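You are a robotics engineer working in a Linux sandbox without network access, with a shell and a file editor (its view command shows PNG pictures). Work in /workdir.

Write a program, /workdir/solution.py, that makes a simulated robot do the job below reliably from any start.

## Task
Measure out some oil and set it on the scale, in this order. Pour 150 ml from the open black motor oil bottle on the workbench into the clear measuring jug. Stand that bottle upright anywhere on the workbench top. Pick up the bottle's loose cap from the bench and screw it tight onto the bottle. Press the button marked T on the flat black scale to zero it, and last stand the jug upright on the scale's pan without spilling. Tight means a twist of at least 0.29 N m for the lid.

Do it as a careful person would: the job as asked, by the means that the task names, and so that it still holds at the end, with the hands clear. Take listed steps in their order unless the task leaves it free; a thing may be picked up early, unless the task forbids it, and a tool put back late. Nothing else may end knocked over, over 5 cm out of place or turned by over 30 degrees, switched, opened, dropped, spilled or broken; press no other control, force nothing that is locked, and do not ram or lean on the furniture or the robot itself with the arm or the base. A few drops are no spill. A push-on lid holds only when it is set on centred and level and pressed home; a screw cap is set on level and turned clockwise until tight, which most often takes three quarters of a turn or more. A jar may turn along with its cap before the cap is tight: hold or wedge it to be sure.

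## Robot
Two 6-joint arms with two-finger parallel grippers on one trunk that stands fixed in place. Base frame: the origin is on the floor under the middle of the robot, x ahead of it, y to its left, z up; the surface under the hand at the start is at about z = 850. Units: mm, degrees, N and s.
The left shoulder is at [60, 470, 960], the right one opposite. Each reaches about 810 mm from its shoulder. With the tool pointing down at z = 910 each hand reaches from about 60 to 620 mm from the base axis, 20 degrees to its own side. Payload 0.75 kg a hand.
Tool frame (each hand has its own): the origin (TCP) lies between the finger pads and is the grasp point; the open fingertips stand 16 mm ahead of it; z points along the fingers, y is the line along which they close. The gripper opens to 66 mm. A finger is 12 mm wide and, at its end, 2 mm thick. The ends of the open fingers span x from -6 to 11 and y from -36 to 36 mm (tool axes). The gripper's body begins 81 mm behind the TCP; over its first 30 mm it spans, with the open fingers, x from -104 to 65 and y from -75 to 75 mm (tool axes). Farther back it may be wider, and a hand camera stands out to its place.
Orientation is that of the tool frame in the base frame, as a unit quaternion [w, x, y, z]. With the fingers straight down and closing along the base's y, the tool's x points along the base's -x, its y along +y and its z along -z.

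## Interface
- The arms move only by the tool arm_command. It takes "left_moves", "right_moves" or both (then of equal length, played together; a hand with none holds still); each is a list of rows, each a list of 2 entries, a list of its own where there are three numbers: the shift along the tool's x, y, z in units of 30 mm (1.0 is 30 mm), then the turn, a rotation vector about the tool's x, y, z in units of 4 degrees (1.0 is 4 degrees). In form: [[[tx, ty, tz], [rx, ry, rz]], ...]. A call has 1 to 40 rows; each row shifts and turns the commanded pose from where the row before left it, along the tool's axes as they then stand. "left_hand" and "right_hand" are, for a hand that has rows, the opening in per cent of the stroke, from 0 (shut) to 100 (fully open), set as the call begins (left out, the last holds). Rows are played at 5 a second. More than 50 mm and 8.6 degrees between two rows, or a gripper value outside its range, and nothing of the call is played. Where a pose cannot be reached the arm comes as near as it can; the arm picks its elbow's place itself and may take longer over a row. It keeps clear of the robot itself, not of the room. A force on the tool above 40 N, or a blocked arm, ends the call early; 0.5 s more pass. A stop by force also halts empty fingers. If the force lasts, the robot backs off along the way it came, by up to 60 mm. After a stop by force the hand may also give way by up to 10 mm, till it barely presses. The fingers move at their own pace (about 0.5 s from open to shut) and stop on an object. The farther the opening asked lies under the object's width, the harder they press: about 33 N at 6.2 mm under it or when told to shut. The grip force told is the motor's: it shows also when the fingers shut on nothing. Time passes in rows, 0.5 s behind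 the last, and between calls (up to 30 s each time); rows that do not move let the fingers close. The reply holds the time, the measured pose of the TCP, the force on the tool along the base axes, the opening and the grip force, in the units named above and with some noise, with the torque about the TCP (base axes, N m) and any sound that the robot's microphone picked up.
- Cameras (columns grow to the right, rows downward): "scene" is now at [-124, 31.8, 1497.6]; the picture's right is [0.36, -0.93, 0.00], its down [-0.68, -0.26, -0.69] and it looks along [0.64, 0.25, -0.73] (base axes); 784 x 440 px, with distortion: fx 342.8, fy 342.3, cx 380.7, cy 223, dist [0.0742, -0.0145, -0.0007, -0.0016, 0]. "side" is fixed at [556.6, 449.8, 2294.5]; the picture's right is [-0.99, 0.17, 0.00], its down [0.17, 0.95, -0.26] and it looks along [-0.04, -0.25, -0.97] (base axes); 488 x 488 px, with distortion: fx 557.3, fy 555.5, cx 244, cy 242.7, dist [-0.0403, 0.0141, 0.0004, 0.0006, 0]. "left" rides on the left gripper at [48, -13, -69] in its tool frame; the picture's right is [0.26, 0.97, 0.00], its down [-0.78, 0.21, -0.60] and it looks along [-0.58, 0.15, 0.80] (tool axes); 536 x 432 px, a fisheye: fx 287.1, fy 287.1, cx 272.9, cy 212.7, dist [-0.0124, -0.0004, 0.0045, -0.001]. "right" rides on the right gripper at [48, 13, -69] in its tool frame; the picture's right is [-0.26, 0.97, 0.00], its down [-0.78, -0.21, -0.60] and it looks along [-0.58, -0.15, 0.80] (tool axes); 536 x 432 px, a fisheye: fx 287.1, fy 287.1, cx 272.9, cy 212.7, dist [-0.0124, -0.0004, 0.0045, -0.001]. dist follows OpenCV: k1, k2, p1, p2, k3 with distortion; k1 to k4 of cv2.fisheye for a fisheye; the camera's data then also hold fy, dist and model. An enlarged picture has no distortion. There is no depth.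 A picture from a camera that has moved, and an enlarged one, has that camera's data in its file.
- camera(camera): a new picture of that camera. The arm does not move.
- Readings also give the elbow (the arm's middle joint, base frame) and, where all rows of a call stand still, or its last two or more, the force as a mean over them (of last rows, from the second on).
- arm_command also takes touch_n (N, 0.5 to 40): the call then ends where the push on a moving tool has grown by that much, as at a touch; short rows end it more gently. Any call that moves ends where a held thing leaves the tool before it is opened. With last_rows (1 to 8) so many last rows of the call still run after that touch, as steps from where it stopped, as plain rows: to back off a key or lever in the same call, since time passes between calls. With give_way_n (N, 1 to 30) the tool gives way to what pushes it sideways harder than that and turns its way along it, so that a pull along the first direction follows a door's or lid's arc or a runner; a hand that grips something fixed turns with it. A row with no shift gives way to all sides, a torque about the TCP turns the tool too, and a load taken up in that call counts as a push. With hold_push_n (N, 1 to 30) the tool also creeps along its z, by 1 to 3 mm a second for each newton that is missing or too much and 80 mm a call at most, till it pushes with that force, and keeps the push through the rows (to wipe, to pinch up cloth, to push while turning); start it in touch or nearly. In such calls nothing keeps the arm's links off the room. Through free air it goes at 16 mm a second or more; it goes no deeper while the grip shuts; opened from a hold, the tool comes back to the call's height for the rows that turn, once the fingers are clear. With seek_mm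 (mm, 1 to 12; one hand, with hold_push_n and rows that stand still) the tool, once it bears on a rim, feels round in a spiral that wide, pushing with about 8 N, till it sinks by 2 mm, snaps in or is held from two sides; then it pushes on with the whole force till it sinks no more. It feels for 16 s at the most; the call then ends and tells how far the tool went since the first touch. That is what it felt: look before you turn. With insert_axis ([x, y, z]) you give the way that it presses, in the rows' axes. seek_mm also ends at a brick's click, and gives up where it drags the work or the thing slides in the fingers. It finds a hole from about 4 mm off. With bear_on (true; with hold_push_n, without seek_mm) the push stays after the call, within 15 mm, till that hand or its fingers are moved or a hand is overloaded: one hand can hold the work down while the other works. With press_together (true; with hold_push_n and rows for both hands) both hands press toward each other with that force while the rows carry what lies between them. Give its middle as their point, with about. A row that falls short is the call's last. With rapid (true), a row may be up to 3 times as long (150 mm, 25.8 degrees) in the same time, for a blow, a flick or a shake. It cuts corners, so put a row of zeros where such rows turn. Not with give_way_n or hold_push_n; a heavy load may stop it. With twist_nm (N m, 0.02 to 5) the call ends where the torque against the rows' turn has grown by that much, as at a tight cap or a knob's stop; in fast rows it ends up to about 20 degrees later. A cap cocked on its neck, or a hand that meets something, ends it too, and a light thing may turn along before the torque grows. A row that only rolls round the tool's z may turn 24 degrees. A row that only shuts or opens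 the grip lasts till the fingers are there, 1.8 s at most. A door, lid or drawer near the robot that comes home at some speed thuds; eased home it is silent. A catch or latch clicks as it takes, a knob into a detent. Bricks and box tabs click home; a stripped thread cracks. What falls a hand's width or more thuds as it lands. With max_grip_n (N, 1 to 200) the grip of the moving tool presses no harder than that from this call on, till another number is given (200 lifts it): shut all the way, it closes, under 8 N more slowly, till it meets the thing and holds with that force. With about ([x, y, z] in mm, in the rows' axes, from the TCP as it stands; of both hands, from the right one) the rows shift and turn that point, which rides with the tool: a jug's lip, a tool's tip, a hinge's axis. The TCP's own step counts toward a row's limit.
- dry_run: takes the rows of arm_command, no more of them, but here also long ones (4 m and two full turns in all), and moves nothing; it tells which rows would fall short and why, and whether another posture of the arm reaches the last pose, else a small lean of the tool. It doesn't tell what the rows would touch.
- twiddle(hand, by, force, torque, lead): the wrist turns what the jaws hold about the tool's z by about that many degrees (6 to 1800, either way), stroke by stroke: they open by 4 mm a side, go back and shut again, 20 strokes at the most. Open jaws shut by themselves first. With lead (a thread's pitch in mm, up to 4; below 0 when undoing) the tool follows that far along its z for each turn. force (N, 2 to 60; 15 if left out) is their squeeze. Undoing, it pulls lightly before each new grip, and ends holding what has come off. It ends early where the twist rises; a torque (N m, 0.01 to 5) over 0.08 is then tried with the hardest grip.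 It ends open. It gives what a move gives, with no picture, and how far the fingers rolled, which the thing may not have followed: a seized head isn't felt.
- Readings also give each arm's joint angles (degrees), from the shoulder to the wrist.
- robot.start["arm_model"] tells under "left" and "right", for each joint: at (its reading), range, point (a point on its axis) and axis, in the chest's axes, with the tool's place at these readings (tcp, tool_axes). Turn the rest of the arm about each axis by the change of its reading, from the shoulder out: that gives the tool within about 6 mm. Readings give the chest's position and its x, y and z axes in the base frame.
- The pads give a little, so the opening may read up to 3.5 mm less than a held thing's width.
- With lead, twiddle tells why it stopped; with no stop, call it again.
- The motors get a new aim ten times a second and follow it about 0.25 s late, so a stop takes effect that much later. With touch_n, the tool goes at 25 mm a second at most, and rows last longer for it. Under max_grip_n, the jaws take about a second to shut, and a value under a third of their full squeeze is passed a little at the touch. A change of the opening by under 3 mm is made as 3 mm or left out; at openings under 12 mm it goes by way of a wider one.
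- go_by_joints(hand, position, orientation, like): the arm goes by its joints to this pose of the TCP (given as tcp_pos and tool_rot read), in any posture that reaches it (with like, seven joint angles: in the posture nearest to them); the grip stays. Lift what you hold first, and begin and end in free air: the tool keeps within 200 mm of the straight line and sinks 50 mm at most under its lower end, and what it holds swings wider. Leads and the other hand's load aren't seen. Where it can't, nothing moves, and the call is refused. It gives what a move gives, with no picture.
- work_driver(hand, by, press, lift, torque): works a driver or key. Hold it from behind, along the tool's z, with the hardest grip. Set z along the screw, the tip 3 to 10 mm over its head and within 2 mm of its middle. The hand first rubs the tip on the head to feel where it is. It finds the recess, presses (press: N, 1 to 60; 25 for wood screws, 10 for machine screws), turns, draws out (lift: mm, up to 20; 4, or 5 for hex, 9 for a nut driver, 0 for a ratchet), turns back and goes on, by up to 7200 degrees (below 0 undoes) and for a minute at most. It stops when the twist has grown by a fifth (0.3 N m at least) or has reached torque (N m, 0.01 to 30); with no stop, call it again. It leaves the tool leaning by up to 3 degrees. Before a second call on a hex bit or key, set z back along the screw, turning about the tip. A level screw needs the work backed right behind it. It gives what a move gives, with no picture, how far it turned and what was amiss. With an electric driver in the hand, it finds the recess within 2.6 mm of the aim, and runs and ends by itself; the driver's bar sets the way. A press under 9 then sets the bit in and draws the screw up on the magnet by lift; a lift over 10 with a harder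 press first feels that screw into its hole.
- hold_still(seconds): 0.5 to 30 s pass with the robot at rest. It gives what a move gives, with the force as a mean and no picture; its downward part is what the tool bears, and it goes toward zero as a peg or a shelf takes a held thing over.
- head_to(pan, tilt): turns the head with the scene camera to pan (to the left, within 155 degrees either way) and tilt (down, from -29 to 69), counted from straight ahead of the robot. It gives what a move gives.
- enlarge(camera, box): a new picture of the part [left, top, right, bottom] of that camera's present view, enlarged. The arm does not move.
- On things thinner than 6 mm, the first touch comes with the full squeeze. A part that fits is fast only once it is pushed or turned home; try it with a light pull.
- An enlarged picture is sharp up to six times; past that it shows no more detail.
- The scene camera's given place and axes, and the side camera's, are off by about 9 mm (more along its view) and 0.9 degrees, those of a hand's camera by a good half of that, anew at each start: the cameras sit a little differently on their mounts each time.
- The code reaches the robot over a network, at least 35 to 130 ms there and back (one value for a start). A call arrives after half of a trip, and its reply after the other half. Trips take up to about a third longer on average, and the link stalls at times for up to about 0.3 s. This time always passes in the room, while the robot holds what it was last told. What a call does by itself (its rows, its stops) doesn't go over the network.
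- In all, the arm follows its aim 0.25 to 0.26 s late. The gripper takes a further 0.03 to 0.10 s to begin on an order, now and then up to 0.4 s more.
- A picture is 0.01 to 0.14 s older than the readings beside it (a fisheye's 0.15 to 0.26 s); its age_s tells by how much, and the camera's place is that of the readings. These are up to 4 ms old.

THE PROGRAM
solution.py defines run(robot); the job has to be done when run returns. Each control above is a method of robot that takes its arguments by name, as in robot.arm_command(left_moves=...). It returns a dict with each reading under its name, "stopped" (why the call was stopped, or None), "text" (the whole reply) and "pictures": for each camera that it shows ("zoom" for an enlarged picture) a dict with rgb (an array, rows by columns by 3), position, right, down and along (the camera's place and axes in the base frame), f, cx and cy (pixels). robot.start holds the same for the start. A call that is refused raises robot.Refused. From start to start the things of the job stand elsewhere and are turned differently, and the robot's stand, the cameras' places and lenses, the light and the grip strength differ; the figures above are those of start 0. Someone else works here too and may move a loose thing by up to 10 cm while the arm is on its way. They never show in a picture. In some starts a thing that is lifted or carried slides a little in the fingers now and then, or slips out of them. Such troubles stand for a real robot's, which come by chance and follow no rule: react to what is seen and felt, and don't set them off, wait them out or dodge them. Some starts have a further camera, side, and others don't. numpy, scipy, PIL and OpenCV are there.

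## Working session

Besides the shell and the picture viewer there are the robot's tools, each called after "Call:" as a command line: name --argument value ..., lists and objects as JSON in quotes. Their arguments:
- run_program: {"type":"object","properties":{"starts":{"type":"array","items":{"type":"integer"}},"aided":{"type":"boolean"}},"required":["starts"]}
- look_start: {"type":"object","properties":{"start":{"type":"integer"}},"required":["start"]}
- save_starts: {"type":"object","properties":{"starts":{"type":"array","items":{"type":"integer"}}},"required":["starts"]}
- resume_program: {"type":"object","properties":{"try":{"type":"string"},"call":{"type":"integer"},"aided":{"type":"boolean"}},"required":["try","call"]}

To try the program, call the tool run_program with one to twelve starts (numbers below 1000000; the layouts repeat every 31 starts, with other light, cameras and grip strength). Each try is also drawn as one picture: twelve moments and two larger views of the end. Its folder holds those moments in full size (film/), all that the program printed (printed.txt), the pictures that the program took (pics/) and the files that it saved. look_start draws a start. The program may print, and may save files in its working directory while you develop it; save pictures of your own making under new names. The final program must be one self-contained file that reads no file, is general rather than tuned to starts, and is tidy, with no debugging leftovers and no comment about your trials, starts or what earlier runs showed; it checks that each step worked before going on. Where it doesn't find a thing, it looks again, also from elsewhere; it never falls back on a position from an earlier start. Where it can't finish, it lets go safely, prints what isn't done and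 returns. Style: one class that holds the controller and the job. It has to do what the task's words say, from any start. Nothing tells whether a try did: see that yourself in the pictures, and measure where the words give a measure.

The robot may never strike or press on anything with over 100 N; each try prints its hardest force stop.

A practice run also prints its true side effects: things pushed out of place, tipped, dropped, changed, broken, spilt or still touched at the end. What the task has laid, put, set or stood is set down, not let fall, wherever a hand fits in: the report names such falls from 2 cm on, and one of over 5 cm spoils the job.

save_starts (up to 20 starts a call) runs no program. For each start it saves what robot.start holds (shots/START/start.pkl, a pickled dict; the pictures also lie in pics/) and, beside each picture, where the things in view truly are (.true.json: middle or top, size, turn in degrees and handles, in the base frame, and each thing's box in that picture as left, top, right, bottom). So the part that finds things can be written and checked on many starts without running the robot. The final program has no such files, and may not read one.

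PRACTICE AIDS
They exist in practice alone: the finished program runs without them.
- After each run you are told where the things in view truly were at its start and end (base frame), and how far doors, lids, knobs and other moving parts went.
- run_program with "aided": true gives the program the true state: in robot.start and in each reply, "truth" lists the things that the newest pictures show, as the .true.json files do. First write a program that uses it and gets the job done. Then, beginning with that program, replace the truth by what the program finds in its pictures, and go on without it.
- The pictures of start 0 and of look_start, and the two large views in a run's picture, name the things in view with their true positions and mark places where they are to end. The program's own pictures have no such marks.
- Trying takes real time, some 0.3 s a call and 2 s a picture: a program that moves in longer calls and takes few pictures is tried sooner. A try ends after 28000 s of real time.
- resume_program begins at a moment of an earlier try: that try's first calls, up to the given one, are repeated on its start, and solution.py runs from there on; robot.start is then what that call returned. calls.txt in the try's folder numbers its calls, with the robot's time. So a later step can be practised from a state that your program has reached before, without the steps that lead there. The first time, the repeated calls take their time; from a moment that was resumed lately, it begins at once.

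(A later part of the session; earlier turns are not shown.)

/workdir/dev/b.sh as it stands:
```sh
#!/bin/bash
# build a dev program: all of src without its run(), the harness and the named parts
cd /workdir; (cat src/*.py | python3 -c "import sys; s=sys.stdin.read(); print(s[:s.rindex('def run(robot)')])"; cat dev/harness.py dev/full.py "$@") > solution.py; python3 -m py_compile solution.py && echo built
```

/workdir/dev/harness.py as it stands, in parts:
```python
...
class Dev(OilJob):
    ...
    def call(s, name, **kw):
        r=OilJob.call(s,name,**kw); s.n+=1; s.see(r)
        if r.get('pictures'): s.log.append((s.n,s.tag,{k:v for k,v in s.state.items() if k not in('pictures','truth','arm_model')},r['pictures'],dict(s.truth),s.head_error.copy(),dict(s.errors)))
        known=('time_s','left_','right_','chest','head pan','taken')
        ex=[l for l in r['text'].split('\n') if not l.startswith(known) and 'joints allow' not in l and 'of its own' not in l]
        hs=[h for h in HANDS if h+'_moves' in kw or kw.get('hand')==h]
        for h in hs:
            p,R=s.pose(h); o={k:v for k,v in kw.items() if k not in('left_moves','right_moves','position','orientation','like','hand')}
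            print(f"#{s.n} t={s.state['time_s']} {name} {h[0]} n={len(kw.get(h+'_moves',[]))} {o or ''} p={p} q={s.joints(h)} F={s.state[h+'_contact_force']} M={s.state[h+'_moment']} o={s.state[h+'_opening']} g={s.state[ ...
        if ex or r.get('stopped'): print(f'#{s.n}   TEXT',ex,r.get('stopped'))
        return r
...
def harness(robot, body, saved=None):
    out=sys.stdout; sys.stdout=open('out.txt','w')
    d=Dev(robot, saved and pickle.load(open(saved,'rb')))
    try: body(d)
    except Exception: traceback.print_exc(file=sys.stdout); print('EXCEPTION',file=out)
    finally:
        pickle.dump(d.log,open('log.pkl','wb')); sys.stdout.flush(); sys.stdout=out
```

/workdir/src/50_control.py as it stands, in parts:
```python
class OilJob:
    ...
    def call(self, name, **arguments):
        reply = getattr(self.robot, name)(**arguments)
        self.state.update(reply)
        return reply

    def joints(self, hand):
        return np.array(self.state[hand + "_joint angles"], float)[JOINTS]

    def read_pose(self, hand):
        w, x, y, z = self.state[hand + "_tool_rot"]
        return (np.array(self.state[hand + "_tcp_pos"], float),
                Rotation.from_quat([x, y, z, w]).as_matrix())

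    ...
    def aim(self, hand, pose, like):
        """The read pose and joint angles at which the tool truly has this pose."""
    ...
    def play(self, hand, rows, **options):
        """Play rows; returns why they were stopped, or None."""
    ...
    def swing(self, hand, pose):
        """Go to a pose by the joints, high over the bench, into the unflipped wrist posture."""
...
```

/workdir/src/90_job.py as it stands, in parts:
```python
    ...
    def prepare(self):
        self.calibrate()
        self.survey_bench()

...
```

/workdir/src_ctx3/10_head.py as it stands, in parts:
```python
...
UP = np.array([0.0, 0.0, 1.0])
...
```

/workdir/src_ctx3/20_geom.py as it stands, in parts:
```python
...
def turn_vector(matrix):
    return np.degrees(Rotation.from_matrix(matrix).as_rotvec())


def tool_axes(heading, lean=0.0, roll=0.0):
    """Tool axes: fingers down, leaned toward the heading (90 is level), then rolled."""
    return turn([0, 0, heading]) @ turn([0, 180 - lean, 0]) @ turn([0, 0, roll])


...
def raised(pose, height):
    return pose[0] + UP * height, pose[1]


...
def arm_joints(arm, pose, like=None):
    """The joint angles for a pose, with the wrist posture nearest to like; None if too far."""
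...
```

Call:
run_program --starts '[100,101,103,106,110,114]' --aided true

```text
start 100: the program ran to its end; ended at 278 s after 192 calls; force stops 0; side effects: none; picture: runs/020_start100/film.png
truly, at the start (base frame, mm): motor oil bottle middle [503.0, 384.0, 961.0], turned 96.0 degrees; measuring jug middle [406.0, 109.0, 922.0], turned 159.0 degrees; parts scale tare button middle [314.0, -145.0, 869.0], slid to -0.0 (shut 0.0, open 2.0); parts scale pan top [418.0, -90.0, 868.0], turned -90.0 degrees; lid middle [350.0, 270.0, 861.0], turned -90.0 degrees; plastic tag middle [581.0, -319.0, 851.0], turned -90.0 degrees; terminal clamp bolt middle [631.0, -438.0, 861.0], turned to -0.0 degrees (shut 0.0, open 720.0); battery terminal clamp middle [632.0, -458.0, 859.0], turned -98.0 degrees; red box flap middle [627.0, -440.0, 851.0], turned -90.0 degrees
truly, at the end (base frame, mm): motor oil bottle middle [503.0, 385.0, 961.0], turned 94.0 degrees; measuring jug middle [406.0, 109.0, 922.0], turned 159.0 degrees; workbench top top [780.0, -220.0, 850.0], turned -90.0 degrees; parts scale tare button middle [314.0, -145.0, 869.0], slid to -0.0 (shut 0.0, open 2.0); parts scale pan top [418.0, -90.0, 868.0], turned -90.0 degrees; vice jaw middle [270.0, 660.0, 920.0], slid to 0.0 (shut 0.0, open 80.0); vice screw bar middle [195.0, 660.0, 896.0], turned to 0.0 degrees (shut 0.0, open 200.0)
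truly, parts that move: parts scale tare button slides from 0 (shut) to 2 (open) mm: -0 at the start, -0 to -0 on the way, -0 at the end; terminal clamp bolt turns from 0 (shut) to 720 (open) degrees: -0 at the start, -0 to -0 on the way, -0 at the end; vice jaw slides from 0 (shut) to 80 (open) mm: 0 at the start, 0 to 0 on the way, 0 at the end; vice screw bar turns from 0 (shut) to 200 (open) degrees: 0 at the start, 0 to 0 on the way, 0 at the end; purple battery pack release button slides from 0 (shut) to 3 (open) mm: -0 at the start, -0 to -0 on the way, -0 at the end; black card end turns from 0 (shut) to 150 (open) degrees: 0 at the start, 0 to 0 on the way, 0 at the end; black card end turns from 0 (shut) to 150 (open) degrees: 0 at the start, 0 to 0 on the way, 0 at the end; black card end turns from 0 (shut) to 150 (open) degrees: 0 at the start, 0 to 0 on the way, 0 at the end

start 101: the program ran to its end; ended at 438 s after 331 calls; force stops 1, the hardest at 40 N; side effects: none; picture: runs/020_start101/film.png
truly, at the start (base frame, mm): motor oil bottle middle [434.0, 376.0, 961.0], turned -31.0 degrees; measuring jug middle [416.0, 63.0, 922.0], turned 126.0 degrees; parts scale tare button middle [314.0, -195.0, 869.0], slid to -0.0 (shut 0.0, open 2.0); parts scale pan top [418.0, -140.0, 868.0], turned -90.0 degrees; lid middle [350.0, 220.0, 861.0], turned -90.0 degrees; plastic tag middle [581.0, -369.0, 851.0], turned -90.0 degrees; terminal clamp bolt middle [631.0, -488.0, 861.0], turned to -0.0 degrees (shut 0.0, open 720.0); battery terminal clamp middle [632.0, -508.0, 859.0], turned -98.0 degrees; red box flap middle [627.0, -490.0, 851.0], turned -90.0 degrees
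truly, at the end (base frame, mm): motor oil bottle middle [454.0, 337.0, 961.0], turned -35.0 degrees; measuring jug middle [420.0, -126.0, 940.0], turned 118.0 degrees; workbench top top [780.0, -270.0, 850.0], turned -90.0 degrees; parts scale tare button middle [314.0, -195.0, 869.0], slid to -0.0 (shut 0.0, open 2.0); parts scale pan top [418.0, -140.0, 868.0], turned -90.0 degrees; vice jaw middle [270.0, 610.0, 920.0], slid to 0.0 (shut 0.0, open 80.0); vice screw bar middle [195.0, 610.0, 896.0], turned to 0.0 degrees (shut 0.0, open 200.0); lid middle [454.0, 337.0, 1066.0], turned 147.0 degrees
truly, parts that move: parts scale tare button slides from 0 (shut) to 2 (open) mm: -0 at the start, -0 to 2 on the way, -0 at the end; terminal clamp bolt turns from 0 (shut) to 720 (open) degrees: -0 at the start, -0 to -0 on the way, -0 at the end; vice jaw slides from 0 (shut) to 80 (open) mm: 0 at the start, 0 to 0 on the way, 0 at the end; vice screw bar turns from 0 (shut) to 200 (open) degrees: 0 at the start, 0 to 0 on the way, 0 at the end; purple battery pack release button slides from 0 (shut) to 3 (open) mm: -0 at the start, -0 to -0 on the way, -0 at the end; black card end turns from 0 (shut) to 150 (open) degrees: 0 at the start, 0 to 0 on the way, 0 at the end; black card end turns from 0 (shut) to 150 (open) degrees: 0 at the start, 0 to 0 on the way, 0 at the end; black card end turns from 0 (shut) to 150 (open) degrees: 0 at the start, 0 to 0 on the way, 0 at the end

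start 103: the program ran to its end; ended at 450 s after 306 calls; force stops 1, the hardest at 40 N; side effects: none; picture: runs/020_start103/film.png
truly, at the start (base frame, mm): motor oil bottle middle [433.0, 515.0, 961.0], turned 65.0 degrees; measuring jug middle [385.0, 94.0, 922.0], turned 171.0 degrees; parts scale tare button middle [314.0, -145.0, 869.0], slid to -0.0 (shut 0.0, open 2.0); parts scale pan top [418.0, -90.0, 868.0], turned -90.0 degrees; lid middle [350.0, 270.0, 861.0], turned -90.0 degrees; plastic tag middle [581.0, -319.0, 851.0], turned -90.0 degrees; terminal clamp bolt middle [631.0, -438.0, 861.0], turned to -0.0 degrees (shut 0.0, open 720.0); battery terminal clamp middle [632.0, -458.0, 859.0], turned -98.0 degrees; red box flap middle [627.0, -440.0, 851.0], turned -90.0 degrees
truly, at the end (base frame, mm): motor oil bottle middle [466.0, 328.0, 961.0], turned 145.0 degrees; measuring jug middle [408.0, -89.0, 940.0], turned 162.0 degrees; workbench top top [780.0, -220.0, 850.0], turned -90.0 degrees; parts scale tare button middle [314.0, -145.0, 869.0], slid to -0.0 (shut 0.0, open 2.0); parts scale pan top [418.0, -90.0, 868.0], turned -90.0 degrees; vice jaw middle [270.0, 660.0, 920.0], slid to 0.0 (shut 0.0, open 80.0); vice screw bar middle [195.0, 660.0, 896.0], turned to 0.0 degrees (shut 0.0, open 200.0); lid middle [466.0, 328.0, 1067.0], turned 18.0 degrees; spare cover bolt middle [580.0, 540.0, 863.0], turned -90.0 degrees
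truly, parts that move: parts scale tare button slides from 0 (shut) to 2 (open) mm: -0 at the start, -0 to 2 on the way, -0 at the end; terminal clamp bolt turns from 0 (shut) to 720 (open) degrees: -0 at the start, -0 to -0 on the way, -0 at the end; vice jaw slides from 0 (shut) to 80 (open) mm: 0 at the start, 0 to 0 on the way, 0 at the end; vice screw bar turns from 0 (shut) to 200 (open) degrees: 0 at the start, 0 to 0 on the way, 0 at the end; purple battery pack release button slides from 0 (shut) to 3 (open) mm: -0 at the start, -0 to -0 on the way, -0 at the end; black card end turns from 0 (shut) to 150 (open) degrees: 0 at the start, 0 to 0 on the way, 0 at the end; black card end turns from 0 (shut) to 150 (open) degrees: 0 at the start, 0 to 0 on the way, 0 at the end; black card end turns from 0 (shut) to 150 (open) degrees: 0 at the start, 0 to 0 on the way, 0 at the end

start 106: the program ran to its end; ended at 516 s after 391 calls; force stops 0; side effects: none; picture: runs/020_start106/film.png
truly, at the start (base frame, mm): motor oil bottle middle [437.0, 499.0, 961.0], turned 116.0 degrees; measuring jug middle [366.0, 196.0, 922.0], turned 5.0 degrees; parts scale tare button middle [264.0, -95.0, 869.0], slid to -0.0 (shut 0.0, open 2.0); parts scale pan top [368.0, -40.0, 868.0], turned -90.0 degrees; lid middle [300.0, 320.0, 861.0], turned -90.0 degrees; spare purple pack release button middle [553.0, -652.0, 892.0], slid to -0.0 (shut 0.0, open 3.0); battery terminal clamp middle [582.0, -408.0, 859.0], turned -98.0 degrees; terminal clamp bolt middle [581.0, -388.0, 861.0], turned to -0.0 degrees (shut 0.0, open 720.0); red box flap middle [577.0, -390.0, 851.0], turned -90.0 degrees; round cream release button middle [624.0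, -386.0, 900.0], slid to -0.0 (shut 0.0, open 4.0); plastic tag middle [531.0, -269.0, 851.0], turned -90.0 degrees; spare purple pack middle [600.0, -645.0, 875.0], turned -82.0 degrees
truly, at the end (base frame, mm): motor oil bottle middle [423.0, 305.0, 961.0], turned 76.0 degrees; measuring jug middle [366.0, 196.0, 922.0], turned 5.0 degrees; workbench top top [730.0, -170.0, 850.0], turned -90.0 degrees; parts scale tare button middle [264.0, -95.0, 869.0], slid to -0.0 (shut 0.0, open 2.0); parts scale pan top [368.0, -40.0, 868.0], turned -90.0 degrees; vice jaw middle [220.0, 710.0, 920.0], slid to 0.0 (shut 0.0, open 80.0); vice screw bar middle [145.0, 710.0, 896.0], turned to 0.0 degrees (shut 0.0, open 200.0); lid middle [423.0, 305.0, 1066.0], turned 97.0 degrees; spare purple pack release button middle [553.0, -652.0, 892.0], slid to -0.0 (shut 0.0, open 3.0); spare cover bolt middle [530.0, 590.0, 863.0], turned -90.0 degrees
truly, parts that move: parts scale tare button slides from 0 (shut) to 2 (open) mm: -0 at the start, -0 to -0 on the way, -0 at the end; spare purple pack release button slides from 0 (shut) to 3 (open) mm: -0 at the start, -0 to -0 on the way, -0 at the end; terminal clamp bolt turns from 0 (shut) to 720 (open) degrees: -0 at the start, -0 to -0 on the way, -0 at the end; round cream release button slides from 0 (shut) to 4 (open) mm: -0 at the start, -0 to -0 on the way, -0 at the end; vice jaw slides from 0 (shut) to 80 (open) mm: 0 at the start, 0 to 0 on the way, 0 at the end; vice screw bar turns from 0 (shut) to 200 (open) degrees: 0 at the start, 0 to 0 on the way, 0 at the end; purple battery pack release button slides from 0 (shut) to 3 (open) mm: -0 at the start, -0 to -0 on the way, -0 at the end; black card end turns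 from 0 (shut) to 150 (open) degrees: 0 at the start, 0 to 0 on the way, 0 at the end

start 110: the program ran to its end; ended at 225 s after 183 calls; force stops 0; side effects: none; picture: runs/020_start110/film.png
truly, at the start (base frame, mm): motor oil bottle middle [391.0, 330.0, 961.0], turned 139.0 degrees; measuring jug middle [380.0, -24.0, 922.0], turned 165.0 degrees; parts scale tare button middle [364.0, -295.0, 869.0], slid to -0.0 (shut 0.0, open 2.0); parts scale pan top [468.0, -240.0, 868.0], turned -90.0 degrees; lid middle [400.0, 120.0, 861.0], turned -90.0 degrees; parts scale middle [450.0, -240.0, 859.0], turned -90.0 degrees; vice jaw middle [320.0, 510.0, 920.0], slid to 0.0 (shut 0.0, open 80.0); vice screw bar middle [245.0, 510.0, 896.0], turned to 0.0 degrees (shut 0.0, open 200.0)
truly, at the end (base frame, mm): motor oil bottle middle [391.0, 330.0, 961.0], turned 139.0 degrees; measuring jug middle [380.0, -24.0, 922.0], turned 165.0 degrees; parts scale tare button middle [364.0, -295.0, 869.0], slid to -0.0 (shut 0.0, open 2.0); parts scale pan top [468.0, -240.0, 868.0], turned -90.0 degrees; vice jaw middle [320.0, 510.0, 920.0], slid to 0.0 (shut 0.0, open 80.0); vice screw bar middle [245.0, 510.0, 896.0], turned to 0.0 degrees (shut 0.0, open 200.0)
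truly, parts that move: parts scale tare button slides from 0 (shut) to 2 (open) mm: -0 at the start, -0 to -0 on the way, -0 at the end; vice jaw slides from 0 (shut) to 80 (open) mm: 0 at the start, 0 to 0 on the way, 0 at the end; vice screw bar turns from 0 (shut) to 200 (open) degrees: 0 at the start, 0 to 0 on the way, 0 at the end; black card end turns from 0 (shut) to 150 (open) degrees: 0 at the start, 0 to 0 on the way, 0 at the end; purple battery pack release button slides from 0 (shut) to 3 (open) mm: -0 at the start, -0 to -0 on the way, -0 at the end; terminal clamp bolt turns from 0 (shut) to 720 (open) degrees: -0 at the start, -0 to -0 on the way, -0 at the end; round cream release button slides from 0 (shut) to 4 (open) mm: -0 at the start, -0 to -0 on the way, -0 at the end; spare purple pack release button slides from 0 (shut) to 3 (open) mm: -0 at the start, -0 to -0 on the way, -0 at the end

start 114: the program ran to its end; ended at 464 s after 347 calls; force stops 1, the hardest at 40 N; side effects: none; picture: runs/020_start114/film.png
truly, at the start (base frame, mm): motor oil bottle middle [431.0, 470.0, 961.0], turned -113.0 degrees; measuring jug middle [313.0, 164.0, 922.0], turned -13.0 degrees; parts scale tare button middle [264.0, -95.0, 869.0], slid to -0.0 (shut 0.0, open 2.0); parts scale pan top [368.0, -40.0, 868.0], turned -90.0 degrees; lid middle [300.0, 320.0, 861.0], turned -90.0 degrees; spare purple pack release button middle [553.0, -652.0, 892.0], slid to -0.0 (shut 0.0, open 3.0); battery terminal clamp middle [582.0, -408.0, 859.0], turned -98.0 degrees; terminal clamp bolt middle [581.0, -388.0, 861.0], turned to -0.0 degrees (shut 0.0, open 720.0); red box flap middle [577.0, -390.0, 851.0], turned -90.0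 degrees; round cream release button middle [624.0, -386.0, 900.0], slid to -0.0 (shut 0.0, open 4.0); small washer middle [524.0, 160.0, 853.0], turned -90.0 degrees; plastic tag middle [531.0, -269.0, 851.0], turned -90.0 degrees
truly, at the end (base frame, mm): motor oil bottle middle [435.0, 245.0, 961.0], turned -45.0 degrees; measuring jug middle [313.0, 238.0, 922.0], turned -10.0 degrees; workbench top top [730.0, -170.0, 850.0], turned -90.0 degrees; parts scale tare button middle [264.0, -95.0, 869.0], slid to -0.0 (shut 0.0, open 2.0); parts scale pan top [368.0, -40.0, 868.0], turned -90.0 degrees; vice jaw middle [220.0, 710.0, 920.0], slid to 0.0 (shut 0.0, open 80.0); vice screw bar middle [145.0, 710.0, 896.0], turned to 0.0 degrees (shut 0.0, open 200.0); spare purple pack release button middle [553.0, -652.0, 892.0], slid to -0.0 (shut 0.0, open 3.0); spare cover bolt middle [530.0, 590.0, 863.0], turned -90.0 degrees; lid middle [435.0, 245.0, 1066.0], turned 87.0 degrees
truly, parts that move: parts scale tare button slides from 0 (shut) to 2 (open) mm: -0 at the start, -0 to 2 on the way, -0 at the end; spare purple pack release button slides from 0 (shut) to 3 (open) mm: -0 at the start, -0 to -0 on the way, -0 at the end; terminal clamp bolt turns from 0 (shut) to 720 (open) degrees: -0 at the start, -0 to -0 on the way, -0 at the end; round cream release button slides from 0 (shut) to 4 (open) mm: -0 at the start, -0 to -0 on the way, -0 at the end; vice jaw slides from 0 (shut) to 80 (open) mm: 0 at the start, 0 to 0 on the way, 0 at the end; vice screw bar turns from 0 (shut) to 200 (open) degrees: 0 at the start, 0 to 0 on the way, 0 at the end; purple battery pack release button slides from 0 (shut) to 3 (open) mm: -0 at the start, -0 to -0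 on the way, -0 at the end; black card end turns from 0 (shut) to 150 (open) degrees: 0 at the start, 0 to 0 on the way, 0 at the end
```

```bash
cd /workdir; cat > dev/s.sh <<'EOF'
#!/bin/bash
# short summary of runs: steps, mishaps, texts
for r in /workdir/runs/$1*; do echo "##### $(basename $r)"; grep -E "^(=== STEP|Mishap|Not done|The job|Poured|Traceback|[A-Za-z]*Error)|TEXT" $r/out.txt | grep -v "TEXT \[''\] None" | cut -c1-${2:-170} | uniq; done
EOF
chmod +x dev/s.sh; dev/s.sh 020 150
```

```text
##### 020_start100
=== STEP prepare t 0.0 real 0
=== STEP pour_oil t 106.1 real 170
#100   TEXT ["stopped in row 2 (left hand): the force on the tool changed by as much as was asked; the commanded pose now lies on the row's line, as f
Mishap: the fingers did not close on the bottle as they should.
#140   TEXT ["stopped in row 2 (left hand): the force on the tool changed by as much as was asked; the commanded pose now lies on the row's line, as f
Mishap: the fingers did not close on the bottle as they should.
#181   TEXT ["stopped in row 2 (left hand): the force on the tool changed by as much as was asked; the commanded pose now lies on the row's line, as f
Mishap: the fingers did not close on the bottle as they should.
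Not done: pour the oil, stand the bottle, screw the cap on, zero the scale, stand the jug on the scale.
##### 020_start101
=== STEP prepare t 0.0 real 0
=== STEP pour_oil t 102.9 real 170
#108   TEXT ["stopped in row 2 (left hand): the force on the tool changed by as much as was asked; the commanded pose now lies on the row's line, as f
Poured about 0 ml.
=== STEP stand_bottle t 205.6 real 336
=== STEP cap_bottle t 225.0 real 376
#207   TEXT ['stops so far: 1, the hardest at 40 N', 'stopped in row 35 (left hand): the force on the tool passed its limit at 40 N (the readings are 
#208   TEXT ['stops so far: 1, the hardest at 40 N'] None
#209   TEXT ['stops so far: 1, the hardest at 40 N'] None
#210   TEXT ['stops so far: 1, the hardest at 40 N'] None
#211   TEXT ['stops so far: 1, the hardest at 40 N'] None
=== STEP zero_scale t 284.0 real 470
#225   TEXT ['stops so far: 1, the hardest at 40 N'] None
#226   TEXT ['stops so far: 1, the hardest at 40 N'] None
#227   TEXT ['stops so far: 1, the hardest at 40 N'] None
#228   TEXT ['stops so far: 1, the hardest at 40 N'] None
#229   TEXT ['stops so far: 1, the hardest at 40 N'] None
Mishap: the scale is no longer where it was.
#232   TEXT ['stops so far: 1, the hardest at 40 N'] None
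#233   TEXT ['stops so far: 1, the hardest at 40 N'] None
#234   TEXT ['stops so far: 1, the hardest at 40 N'] None
#235   TEXT ['stops so far: 1, the hardest at 40 N'] None
#236   TEXT ['stops so far: 1, the hardest at 40 N'] None
#237   TEXT ['stops so far: 1, the hardest at 40 N'] None
#244   TEXT ['stops so far: 1, the hardest at 40 N'] None
#245   TEXT ['stops so far: 1, the hardest at 40 N'] None
#246   TEXT ['stops so far: 1, the hardest at 40 N'] None
#247   TEXT ['stops so far: 1, the hardest at 40 N'] None
#248   TEXT ['stops so far: 1, the hardest at 40 N'] None
#251   TEXT ['stops so far: 1, the hardest at 40 N'] None
#252   TEXT ['stops so far: 1, the hardest at 40 N'] None
#253   TEXT ['stops so far: 1, the hardest at 40 N'] None
#254   TEXT ['heard: click', 'stops so far: 1, the hardest at 40 N'] None
#255   TEXT ['stops so far: 1, the hardest at 40 N'] None
#256   TEXT ['stops so far: 1, the hardest at 40 N'] None
#257   TEXT ['stops so far: 1, the hardest at 40 N'] None
=== STEP weigh_jug t 345.1 real 543
#269   TEXT ['stops so far: 1, the hardest at 40 N'] None
#270   TEXT ['stops so far: 1, the hardest at 40 N'] None
#271   TEXT ['stops so far: 1, the hardest at 40 N'] None
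#272   TEXT ['stops so far: 1, the hardest at 40 N'] None
#273   TEXT ['stops so far: 1, the hardest at 40 N'] None
#274   TEXT ['stops so far: 1, the hardest at 40 N'] None
#275   TEXT ['stops so far: 1, the hardest at 40 N'] None
Mishap: the jug is no longer where it was.
#277   TEXT ['stops so far: 1, the hardest at 40 N'] None
#278   TEXT ['stops so far: 1, the hardest at 40 N'] None
#279   TEXT ['stops so far: 1, the hardest at 40 N'] None
#280   TEXT ['stops so far: 1, the hardest at 40 N'] None
#281   TEXT ['stops so far: 1, the hardest at 40 N'] None
#282   TEXT ['stops so far: 1, the hardest at 40 N'] None
#283   TEXT ['stops so far: 1, the hardest at 40 N'] None
#294   TEXT ['stops so far: 1, the hardest at 40 N'] None
#295   TEXT ['stops so far: 1, the hardest at 40 N'] None
#296   TEXT ['stops so far: 1, the hardest at 40 N'] None
#297   TEXT ['stops so far: 1, the hardest at 40 N'] None
#298   TEXT ['stops so far: 1, the hardest at 40 N'] None
#299   TEXT ['stops so far: 1, the hardest at 40 N'] None
#300   TEXT ['stops so far: 1, the hardest at 40 N'] None
#301   TEXT ['stops so far: 1, the hardest at 40 N'] None
#302   TEXT ['stops so far: 1, the hardest at 40 N'] None
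#304   TEXT ['stops so far: 1, the hardest at 40 N'] None
#305   TEXT ['stops so far: 1, the hardest at 40 N'] None
#306   TEXT ['stops so far: 1, the hardest at 40 N'] None
#307   TEXT ['stops so far: 1, the hardest at 40 N'] None
#308   TEXT ['stops so far: 1, the hardest at 40 N'] None
#309   TEXT ['stops so far: 1, the hardest at 40 N'] None
#310   TEXT ['stops so far: 1, the hardest at 40 N'] None
#311   TEXT ['stops so far: 1, the hardest at 40 N'] None
#312   TEXT ['stops so far: 1, the hardest at 40 N'] None
#313   TEXT ['stops so far: 1, the hardest at 40 N'] None
#314   TEXT ['stops so far: 1, the hardest at 40 N'] None
#316   TEXT ['stops so far: 1, the hardest at 40 N'] None
#317   TEXT ['stops so far: 1, the hardest at 40 N'] None
#318   TEXT ['stops so far: 1, the hardest at 40 N'] None
#319   TEXT ['stops so far: 1, the hardest at 40 N'] None
#320   TEXT ['stops so far: 1, the hardest at 40 N'] None
#322   TEXT ['stops so far: 1, the hardest at 40 N'] None
#323   TEXT ['stops so far: 1, the hardest at 40 N'] None
#325   TEXT ['stops so far: 1, the hardest at 40 N'] None
#326   TEXT ['stops so far: 1, the hardest at 40 N'] None
#327   TEXT ['stops so far: 1, the hardest at 40 N'] None
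#328   TEXT ['stops so far: 1, the hardest at 40 N'] None
The job is done.
##### 020_start103
=== STEP prepare t 0.0 real 0
=== STEP pour_oil t 110.5 real 178
#108   TEXT ["stopped in row 6 (left hand): the force on the tool changed by as much as was asked; the commanded pose now lies on the row's line, as f
Poured about 0 ml.
=== STEP stand_bottle t 231.5 real 375
=== STEP cap_bottle t 250.9 real 418
#205   TEXT ['stops so far: 1, the hardest at 40 N', 'stopped in row 23 (left hand): the force on the tool passed its limit at 40 N (the readings are 
#206   TEXT ['stops so far: 1, the hardest at 40 N'] None
#207   TEXT ['stops so far: 1, the hardest at 40 N'] None
#208   TEXT ['stops so far: 1, the hardest at 40 N'] None
#209   TEXT ['stops so far: 1, the hardest at 40 N'] None
=== STEP zero_scale t 313.6 real 508
#223   TEXT ['stops so far: 1, the hardest at 40 N'] None
#224   TEXT ['stops so far: 1, the hardest at 40 N'] None
#225   TEXT ['stops so far: 1, the hardest at 40 N'] None
#226   TEXT ['stops so far: 1, the hardest at 40 N'] None
#227   TEXT ['stops so far: 1, the hardest at 40 N'] None
#230   TEXT ['stops so far: 1, the hardest at 40 N'] None
#231   TEXT ['stops so far: 1, the hardest at 40 N'] None
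#232   TEXT ['heard: click', 'stops so far: 1, the hardest at 40 N'] None
#233   TEXT ['stops so far: 1, the hardest at 40 N'] None
#234   TEXT ['stops so far: 1, the hardest at 40 N'] None
#235   TEXT ['stops so far: 1, the hardest at 40 N'] None
=== STEP weigh_jug t 350.9 real 548
#247   TEXT ['stops so far: 1, the hardest at 40 N'] None
#248   TEXT ['stops so far: 1, the hardest at 40 N'] None
#249   TEXT ['stops so far: 1, the hardest at 40 N'] None
#250   TEXT ['stops so far: 1, the hardest at 40 N'] None
#251   TEXT ['stops so far: 1, the hardest at 40 N'] None
Mishap: the jug is no longer where it was.
#254   TEXT ['stops so far: 1, the hardest at 40 N'] None
#255   TEXT ['stops so far: 1, the hardest at 40 N'] None
#256   TEXT ['stops so far: 1, the hardest at 40 N'] None
#257   TEXT ['stops so far: 1, the hardest at 40 N'] None
#258   TEXT ['stops so far: 1, the hardest at 40 N'] None
#259   TEXT ['stops so far: 1, the hardest at 40 N'] None
#270   TEXT ['stops so far: 1, the hardest at 40 N'] None
#271   TEXT ['stops so far: 1, the hardest at 40 N'] None
#272   TEXT ['stops so far: 1, the hardest at 40 N'] None
#273   TEXT ['stops so far: 1, the hardest at 40 N'] None
#274   TEXT ['stops so far: 1, the hardest at 40 N'] None
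#275   TEXT ['stops so far: 1, the hardest at 40 N'] None
#277   TEXT ['stops so far: 1, the hardest at 40 N'] None
#278   TEXT ['stops so far: 1, the hardest at 40 N'] None
#279   TEXT ['stops so far: 1, the hardest at 40 N'] None
#280   TEXT ['stops so far: 1, the hardest at 40 N'] None
#281   TEXT ['stops so far: 1, the hardest at 40 N'] None
#282   TEXT ['stops so far: 1, the hardest at 40 N'] None
#283   TEXT ['stops so far: 1, the hardest at 40 N'] None
#284   TEXT ['stops so far: 1, the hardest at 40 N'] None
#285   TEXT ['stops so far: 1, the hardest at 40 N'] None
#286   TEXT ['stops so far: 1, the hardest at 40 N'] None
#287   TEXT ['stops so far: 1, the hardest at 40 N'] None
#288   TEXT ['stops so far: 1, the hardest at 40 N'] None
#289   TEXT ['stops so far: 1, the hardest at 40 N'] None
#290   TEXT ['stops so far: 1, the hardest at 40 N'] None
#292   TEXT ['stops so far: 1, the hardest at 40 N'] None
#293   TEXT ['stops so far: 1, the hardest at 40 N'] None
#294   TEXT ['stops so far: 1, the hardest at 40 N'] None
#296   TEXT ['stops so far: 1, the hardest at 40 N'] None
#297   TEXT ['stops so far: 1, the hardest at 40 N', "stopped in row 3 (left hand): the force on the tool changed by as much as was asked; the command
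#299   TEXT ['stops so far: 1, the hardest at 40 N'] None
#300   TEXT ['stops so far: 1, the hardest at 40 N'] None
#301   TEXT ['stops so far: 1, the hardest at 40 N'] None
#302   TEXT ['stops so far: 1, the hardest at 40 N'] None
#303   TEXT ['stops so far: 1, the hardest at 40 N'] None
The job is done.
##### 020_start106
=== STEP prepare t 0.0 real 0
=== STEP pour_oil t 103.4 real 168
#108   TEXT ["stopped in row 6 (left hand): the force on the tool changed by as much as was asked; the commanded pose now lies on the row's line, as f
Poured about 0 ml.
=== STEP stand_bottle t 207.4 real 339
#158   TEXT ["stopped in row 4 (left hand): the force on the tool changed by as much as was asked; the commanded pose now lies on the row's line, as f
=== STEP cap_bottle t 231.3 real 395
#198   TEXT ["stopped in row 6 (left hand): the force on the tool changed by as much as was asked; the commanded pose now lies on the row's line, as f
Mishap: the cap is not on the bottle.
Mishap: the cap was not found.
Not done: screw the cap on, zero the scale, stand the jug on the scale.
##### 020_start110
=== STEP prepare t 0.0 real 0
=== STEP pour_oil t 105.3 real 196
Mishap: the cap was not found.
Not done: pour the oil, stand the bottle, screw the cap on, zero the scale, stand the jug on the scale.
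##### 020_start114
=== STEP prepare t 0.0 real 0
=== STEP pour_oil t 100.7 real 167
#108   TEXT ["stopped in row 3 (left hand): the force on the tool changed by as much as was asked; the commanded pose now lies on the row's line, as f
Poured about 0 ml.
=== STEP stand_bottle t 206.9 real 330
#151   TEXT ["stopped in row 4 (left hand): the force on the tool changed by as much as was asked; the commanded pose now lies on the row's line, as f
#154   TEXT ["stopped in row 3 (left hand): the force on the tool changed by as much as was asked; the commanded pose now lies on the row's line, as f
#157   TEXT ["stopped in row 2 (left hand): the force on the tool changed by as much as was asked; the commanded pose now lies on the row's line, as f
#160   TEXT ["stopped in row 3 (left hand): the force on the tool changed by as much as was asked; the commanded pose now lies on the row's line, as f
Mishap: the bottle could not be set down.
#172   TEXT ["stopped in row 3 (left hand): the force on the tool changed by as much as was asked; the commanded pose now lies on the row's line, as f
#175   TEXT ["stopped in row 3 (left hand): the force on the tool changed by as much as was asked; the commanded pose now lies on the row's line, as f
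#178   TEXT ["stopped in row 3 (left hand): the force on the tool changed by as much as was asked; the commanded pose now lies on the row's line, as f
#179   TEXT ["stopped in row 2 (left hand): the force on the tool changed by as much as was asked; the commanded pose now lies on the row's line, as f
=== STEP cap_bottle t 252.6 real 412
#234   TEXT ['stops so far: 1, the hardest at 40 N', 'stopped in row 29 (left hand): the force on the tool passed its limit at 40 N (the readings are 
#235   TEXT ['stops so far: 1, the hardest at 40 N'] None
#236   TEXT ['stops so far: 1, the hardest at 40 N'] None
#237   TEXT ['stops so far: 1, the hardest at 40 N'] None
#238   TEXT ['stops so far: 1, the hardest at 40 N'] None
=== STEP zero_scale t 314.2 real 516
#257   TEXT ['stops so far: 1, the hardest at 40 N'] None
#258   TEXT ['stops so far: 1, the hardest at 40 N'] None
#259   TEXT ['stops so far: 1, the hardest at 40 N'] None
#260   TEXT ['stops so far: 1, the hardest at 40 N'] None
#261   TEXT ['stops so far: 1, the hardest at 40 N'] None
#262   TEXT ['stops so far: 1, the hardest at 40 N'] None
#263   TEXT ['stops so far: 1, the hardest at 40 N'] None
#264   TEXT ['stops so far: 1, the hardest at 40 N'] None
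#265   TEXT ['stops so far: 1, the hardest at 40 N'] None
#268   TEXT ['stops so far: 1, the hardest at 40 N'] None
#269   TEXT ['stops so far: 1, the hardest at 40 N'] None
#270   TEXT ['stops so far: 1, the hardest at 40 N'] None
#271   TEXT ['stops so far: 1, the hardest at 40 N'] None
#272   TEXT ['stops so far: 1, the hardest at 40 N'] None
#273   TEXT ['stops so far: 1, the hardest at 40 N'] None
#274   TEXT ['heard: click', 'stops so far: 1, the hardest at 40 N'] None
#275   TEXT ['stops so far: 1, the hardest at 40 N'] None
#276   TEXT ['stops so far: 1, the hardest at 40 N'] None
#277   TEXT ['stops so far: 1, the hardest at 40 N'] None
=== STEP weigh_jug t 363.1 real 564
#289   TEXT ['stops so far: 1, the hardest at 40 N'] None
#290   TEXT ['stops so far: 1, the hardest at 40 N'] None
#291   TEXT ['stops so far: 1, the hardest at 40 N'] None
#292   TEXT ['stops so far: 1, the hardest at 40 N'] None
Mishap: the jug is no longer where it was.
#294   TEXT ['stops so far: 1, the hardest at 40 N'] None
#295   TEXT ['stops so far: 1, the hardest at 40 N'] None
#296   TEXT ['stops so far: 1, the hardest at 40 N'] None
#297   TEXT ['stops so far: 1, the hardest at 40 N'] None
#298   TEXT ['stops so far: 1, the hardest at 40 N'] None
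#299   TEXT ['stops so far: 1, the hardest at 40 N'] None
#310   TEXT ['stops so far: 1, the hardest at 40 N'] None
#311   TEXT ['stops so far: 1, the hardest at 40 N'] None
#312   TEXT ['stops so far: 1, the hardest at 40 N'] None
#313   TEXT ['stops so far: 1, the hardest at 40 N'] None
#314   TEXT ['stops so far: 1, the hardest at 40 N'] None
#315   TEXT ['stops so far: 1, the hardest at 40 N'] None
#316   TEXT ['stops so far: 1, the hardest at 40 N'] None
Mishap: the jug is no longer where it was.
#319   TEXT ['stops so far: 1, the hardest at 40 N'] None
#320   TEXT ['stops so far: 1, the hardest at 40 N'] None
#321   TEXT ['stops so far: 1, the hardest at 40 N'] None
#322   TEXT ['stops so far: 1, the hardest at 40 N'] None
#323   TEXT ['stops so far: 1, the hardest at 40 N'] None
#324   TEXT ['stops so far: 1, the hardest at 40 N'] None
#335   TEXT ['stops so far: 1, the hardest at 40 N'] None
#336   TEXT ['stops so far: 1, the hardest at 40 N'] None
#337   TEXT ['stops so far: 1, the hardest at 40 N'] None
#338   TEXT ['stops so far: 1, the hardest at 40 N'] None
Mishap: the jug is no longer where it was.
#340   TEXT ['stops so far: 1, the hardest at 40 N'] None
#341   TEXT ['stops so far: 1, the hardest at 40 N'] None
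#342   TEXT ['stops so far: 1, the hardest at 40 N'] None
#343   TEXT ['stops so far: 1, the hardest at 40 N'] None
#344   TEXT ['stops so far: 1, the hardest at 40 N'] None
#345   TEXT ['stops so far: 1, the hardest at 40 N'] None
Not done: stand the jug on the scale.
```

```bash
cd /workdir; sed -i "s/if not l.startswith(known) and/if l and not l.startswith(known+('stops so far',)) and/" dev/harness.py
cat > dev/s.sh <<'EOF'
#!/bin/bash
# short summary of runs: steps, mishaps, texts
for r in /workdir/runs/$1*; do echo "##### $(basename $r)"; grep -E "^(Mishap|Not done|The job|Poured|Traceback|[A-Za-z]*Error)|TEXT" $r/out.txt | grep -v -E "TEXT \['stops so far[^']*'\] None|changed by as much as|heard: click" | cut -c1-${2:-150} | uniq; done
EOF
cat > dev/r.sh <<'EOF'
#!/bin/bash
# r.sh RUN FROM TO [width]: calls FROM..TO of a run
awk -v a=$2 -v b=$3 '/^#[0-9]+/{n=substr($1,2)+0} n>=a&&n<=b' /workdir/runs/$1/out.txt | grep -v -E "TEXT \['stops so far[^']*'\] None" | sed -e "s/arm_command //; s/go_by_joints/gbj/; s/the force on the tool changed by as much.*/TOUCH/; s/  */ /g; s/'//g" | cut -c1-${4:-170}
EOF
chmod +x dev/r.sh; dev/r.sh 020_start100 66 106
```

```text
#66 t=106.1 gbj r n=0 p=[ 278.7 -621.2 1189.2] q=[-34.9 -11.5 77.3 0.3 116. -0.1] F=[1.4, 0.0, -8.5] M=[-0.14, -0.4, 0.03] o=66.0 g=0.0
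=== END prepare True {mot: ([503.0, 384.0, 961.0], 96.0, 0), mea: ([406.0, 109.0, 922.0], 159.0, 0), par: ([400.0, -90.0, 859.0], -90.0, 0), lid: ([350.0, 270.0, 861.0], 
=== BELIEF {}
SNAP prepare at call 68
=== STEP pour_oil t 106.1 real 170
 > find cap [348.8 267.7 850. ] 0.0
 > find bottle [501.9 381.3 850. ] 95.5
 > find jug [417.1 102.2 850. ] 157.6
 > find scale [396.3 -90.7 850. ] -0.2
#89 t=143.7 l n=1 {left_hand: 100.0} p=[ 276.9 616.6 1193.8] q=[-34.9 -12.1 76.5 -0.2 116.6 0. ] F=[1.4, 0.2, 0.8] M=[-0.01, -0.02, -0.02] o=66.0 g=0.1
#90 t=145.5 gbj l n=0 p=[ 461.2 391.5 1141. ] q=[ 11. 13.8 55.7 0. 111.1 1.1] F=[-17.5, 3.9, -11.0] M=[0.18, 0.37, 0.0] o=66.0 g=0.0
#91 t=146.7 l n=3 p=[ 501.3 379.9 1116.7] q=[ 11.4 21.3 49.2 0. 108.8 1.1] F=[-20.0, 4.2, -11.0] M=[0.01, 0.43, -0.03] o=66.0 g=0.1
 > look_down_at bottle [503.7 381.7 850. ] 96.5
#94 t=149.7 l n=2 p=[ 507.1 379.8 1092.9] q=[ 11.3 21.6 53.5 -0.1 104.9 2. ] F=[16.3, -4.7, 9.8] M=[0.14, 0.4, 0.05] o=66.0 g=0.1
#95 t=150.5 l n=1 p=[ 506.9 380.4 1089.2] q=[ 11.2 21.6 54.3 -0.1 104.5 2.1] F=[23.7, -4.9, 11.2] M=[-0.02, 0.4, -0.07] o=66.0 g=0.1
#96 t=151.3 l n=1 p=[ 505.6 382.1 1092.3] q=[ 11.1 21. 54.6 -0.1 104.3 2. ] F=[22.5, -4.6, 7.8] M=[0.05, 0.05, 0.04] o=66.0 g=0.0
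#97 t=152.2 l n=1 p=[ 505.2 382.2 1094.4] q=[ 11. 20.6 54.7 -0.1 104.2 2. ] F=[10.4, -2.0, -1.0] M=[-0.01, -0.19, 0.05] o=66.0 g=0.0
#98 t=153.0 l n=1 p=[ 504.2 382.2 1095.4] q=[ 11. 20.6 54.6 -0.1 104.5 2. ] F=[4.3, -0.6, -6.3] M=[-0.06, -0.35, -0.01] o=66.0 g=0.0
#99 t=153.8 l n=1 p=[ 504.1 382.4 1097.1] q=[ 11.1 20.5 54.4 -0.1 104.6 2. ] F=[2.3, 0.4, -9.3] M=[-0.03, -0.45, 0.03] o=66.0 g=0.0
#100 t=155.0 l n=2 {touch_n: 14.0} p=[ 502.2 381.9 1101.5] q=[ 11.1 19.8 54.5 0.1 104.6 2. ] F=[-21.1, 4.0, -12.0] M=[-0.08, -0.37, -0.03] o=66.0 g=0.0
#100 TEXT ["stopped in row 2 (left hand): TOUCH
#101 t=156.2 l n=2 {touch_n: 14.0} p=[ 504.6 381.8 1088.6] q=[ 11. 19.9 57. 0.1 102.4 2. ] F=[7.2, -1.7, 8.0] M=[-0.06, 0.44, -0.02] o=66.0 g=0.1
#102 t=157.3 l n=2 {touch_n: 14.0} p=[ 505.7 381.7 1072.3] q=[11. 20. 60.1 0.1 99.9 2. ] F=[14.1, -1.9, 9.0] M=[-0.05, 0.44, -0.01] o=66.0 g=0.1
#103 t=158.2 l n=1 {touch_n: 14.0} p=[ 506.2 382.5 1056.9] q=[11.2 20. 63. -0.4 97.5 1.9] F=[22.3, -4.6, 8.4] M=[-0.03, 0.4, 0.06] o=66.0 g=0.0
#104 t=160.2 l n=6 {left_hand: 0.0} p=[ 505.9 381.6 1057.7] q=[11.2 19.7 63.3 -0.3 97.2 1.9] F=[8.6, -0.7, 0.0] M=[-0.11, -0.35, 0.0] o=38.8 g=21.7
Mishap: the fingers did not close on the bottle as they should.
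#105 t=161.8 l n=4 {left_hand: 100.0} p=[ 505.8 381.6 1057.9] q=[11.2 19.7 63.3 -0.3 97.2 1.9] F=[10.2, -1.2, 1.1] M=[-0.16, -0.3, -0.02] o=65.6 g=0.0
#106 t=163.3 l n=4 p=[ 502.6 382.4 1088.6] q=[ 11.2 19.5 57.5 -0.3 102.4 1.9] F=[-14.5, 3.4, -11.0] M=[-0.18, -0.37, -0.04] o=65.6 g=0.0
```

View /workdir/runs/020_start100/film.png

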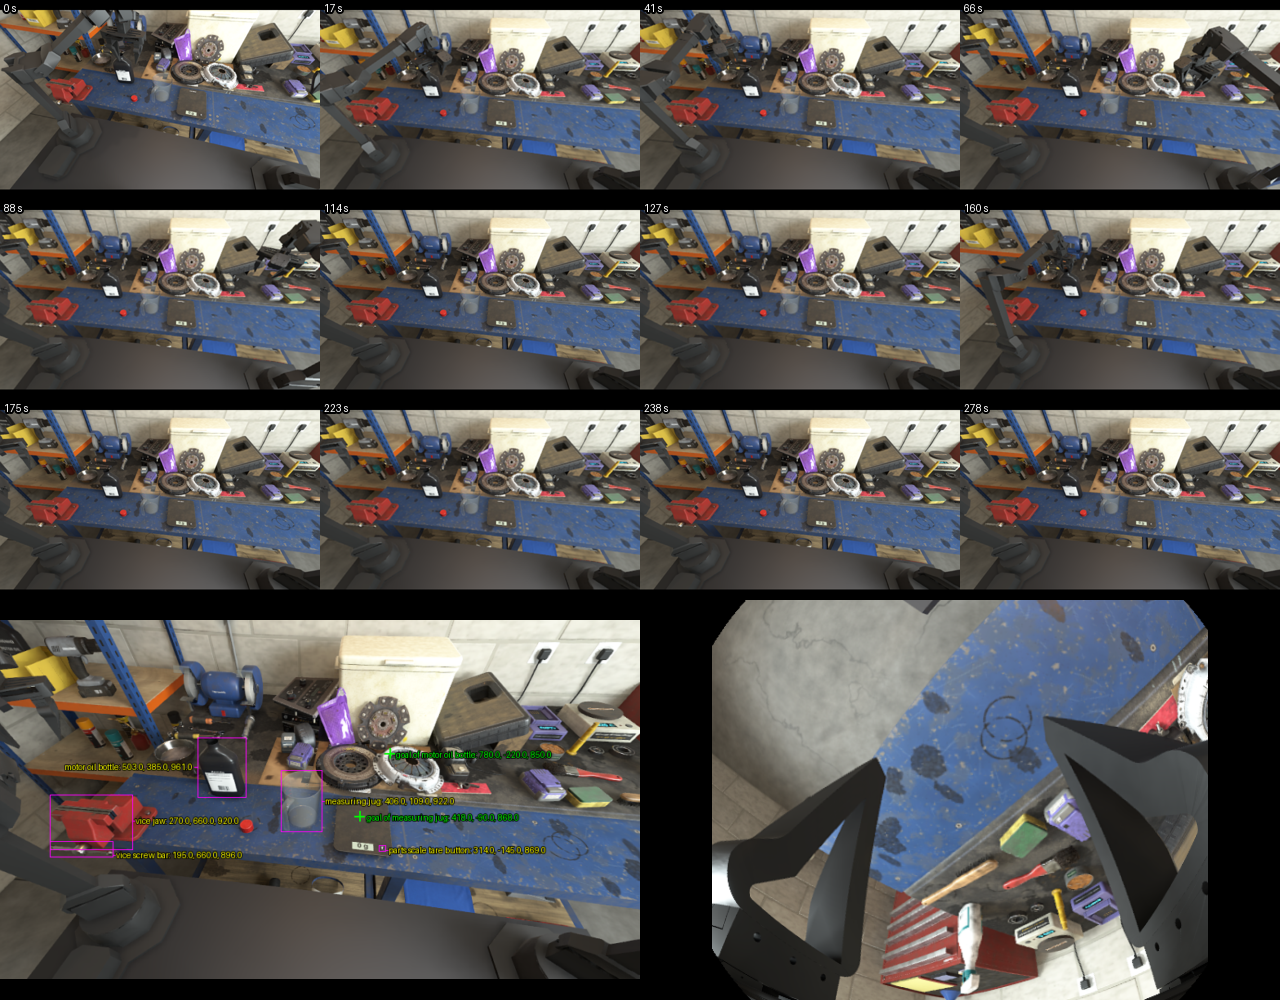

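```bash
cd /workdir; sed -n '90,104p' runs/020_start100/calls.txt | cut -c1-260; grep -m1 "#100   TEXT" runs/020_start100/out.txt; grep -m1 "#207   TEXT" runs/020_start101/out.txt; ls runs/020_start100
```

```text
90 145.5 s go_by_joints
91 146.7 s arm_command
92 147.9 s hold_still
93 148.0 s camera
94 149.7 s arm_command
95 150.5 s arm_command
96 151.3 s arm_command
97 152.2 s arm_command
98 153.0 s arm_command
99 153.8 s arm_command
100 155.0 s arm_command
101 156.2 s arm_command
102 157.3 s arm_command
103 158.2 s arm_command
104 160.2 s arm_command
#100   TEXT ["stopped in row 2 (left hand): the force on the tool changed by as much as was asked; the commanded pose now lies on the row's line, as far along as the tool got"] stopped in row 2 (left hand): the force on the tool changed by as much as was asked; the commanded pose now lies on the row's line, as far along as the tool got
#207   TEXT ['stops so far: 1, the hardest at 40 N', 'stopped in row 35 (left hand): the force on the tool passed its limit at 40 N (the readings are from after the stop); the commanded pose is now the measured one'] stopped in row 35 (left hand): the force on the tool passed its limit at 40 N (the readings are from after the stop); the commanded pose is now the measured one
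calls.txt
film
film.png
log.pkl
out.txt
pics
pour_oil.pkl
prepare.pkl
printed.txt
solution.py
```

```bash
cd /workdir; cat > dev/e14.py <<'EOF'
def body(d):
    h='left'; REC=[]
    for P in ((np.array([500.,240,1120]),tool_axes(-27)),(np.array([450.,200,1100]),tool_axes(-35,90))):
        d.swing(h,raised(P,25) if P[0][0]<490 else (P[0]*[.93,1,1]+UP*25,P[1])); cmd=d.aim(h,raised(P,25) if P[0][0]<490 else (P[0]*[.93,1,1]+UP*25,P[1]),None)[0]
        def show(w):
            r=d.read_pose(h); qc=arm_joints(d.arms[h],cmd,d.joints(h)); qm=arm_joints(d.arms[h],r,d.joints(h))
            print('ID',w,'t',d.state['time_s'],'err',r[0]-cmd[0],'rot',turn_vector(r[1]@cmd[1].T),'dq',np.round(qm-qc,2).tolist(),'F',d.state[h+'_contact_force']); REC.append((w,cmd,r,d.joints(h)))
        show('gbj'); d.call('hold_still',seconds=1); show('  hold')
        for v,n in (((35,0,-25),3),((0,0,-18),2),((0,0,-10),2),((0,0,-10),2),((0,0,3),1),((0,0,3),1),((0,0,10),2),((0,0,-10),2),((0,10,0),2),((0,-10,0),2),((-10,0,0),2),((10,0,0),2),((0,0,-40),6),((0,0,40),6)):
            v=np.array(v,float); d.play(h,[[(cmd[1].T@v/n/30).tolist(),[0,0,0]]]*n); cmd=(cmd[0]+v,cmd[1]); show(str(v))
            for k in range(2): d.call('hold_still',seconds=0.5+k); show('  hold')
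    pickle.dump(REC,open('rec.pkl','wb'))
def run(robot): harness(robot, body, '/workdir/runs/020_start100/prepare.pkl')
EOF
dev/b.sh dev/e14.py
```

```text
built
```

Call:
resume_program --try "020_start100" --call 68 --aided true

```text
start 100: the program ran to its end; ended at 119 s after 3 calls; force stops 0; side effects: none; picture: runs/021_start100/film.png
truly, at the start (base frame, mm): motor oil bottle middle [503.0, 384.0, 961.0], turned 96.0 degrees; measuring jug middle [406.0, 109.0, 922.0], turned 159.0 degrees; parts scale tare button middle [314.0, -145.0, 869.0], slid to -0.0 (shut 0.0, open 2.0); parts scale pan top [418.0, -90.0, 868.0], turned -90.0 degrees; lid middle [350.0, 270.0, 861.0], turned -90.0 degrees; plastic tag middle [581.0, -319.0, 851.0], turned -90.0 degrees; terminal clamp bolt middle [631.0, -438.0, 861.0], turned to -0.0 degrees (shut 0.0, open 720.0); battery terminal clamp middle [632.0, -458.0, 859.0], turned -98.0 degrees; red box flap middle [627.0, -440.0, 851.0], turned -90.0 degrees
truly, at the end (base frame, mm): motor oil bottle middle [503.0, 384.0, 961.0], turned 96.0 degrees; measuring jug middle [406.0, 109.0, 922.0], turned 159.0 degrees; workbench top top [780.0, -220.0, 850.0], turned -90.0 degrees; parts scale tare button middle [314.0, -145.0, 869.0], slid to -0.0 (shut 0.0, open 2.0); parts scale pan top [418.0, -90.0, 868.0], turned -90.0 degrees; lid middle [350.0, 270.0, 861.0], turned -90.0 degrees; purple battery pack release button middle [673.0, 166.0, 895.0], slid to -0.0 (shut 0.0, open 3.0); black card end middle [615.0, 118.0, 853.0], turned to 0.0 degrees (shut 0.0, open 150.0); cover bolt middle [659.0, 75.0, 884.0], turned -90.0 degrees; purple battery pack middle [719.0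, 156.0, 878.0], turned -102.0 degrees; flattened wiper sleeve middle [680.0, 116.0, 853.0], turned -90.0 degrees; cover bolt middle [570.0, -14.0, 884.0], turned -90.0 degrees; grey voltage converter middle [796.0, 221.0, 881.0], turned -82.0 degrees; black card end middle [747.0, 115.0, 853.0], turned to 0.0 degrees (shut 0.0, open 150.0); spare cover bolt middle [580.0, 540.0, 863.0], turned -90.0 degrees; cover bolt middle [779.0, 43.0, 884.0], turned -90.0 degrees
truly, parts that move: parts scale tare button slides from 0 (shut) to 2 (open) mm: -0 at the start, -0 to -0 on the way, -0 at the end; terminal clamp bolt turns from 0 (shut) to 720 (open) degrees: -0 at the start, -0 to -0 on the way, -0 at the end; vice jaw slides from 0 (shut) to 80 (open) mm: 0 at the start, 0 to 0 on the way, 0 at the end; vice screw bar turns from 0 (shut) to 200 (open) degrees: 0 at the start, 0 to 0 on the way, 0 at the end; purple battery pack release button slides from 0 (shut) to 3 (open) mm: -0 at the start, -0 to -0 on the way, -0 at the end; black card end turns from 0 (shut) to 150 (open) degrees: 0 at the start, 0 to 0 on the way, 0 at the end; black card end turns from 0 (shut) to 150 (open) degrees: 0 at the start, 0 to 0 on the way, 0 at the end; black card end turns from 0 (shut) to 150 (open) degrees: 0 at the start, 0 to 0 on the way, 0 at the end
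EXCEPTION
```

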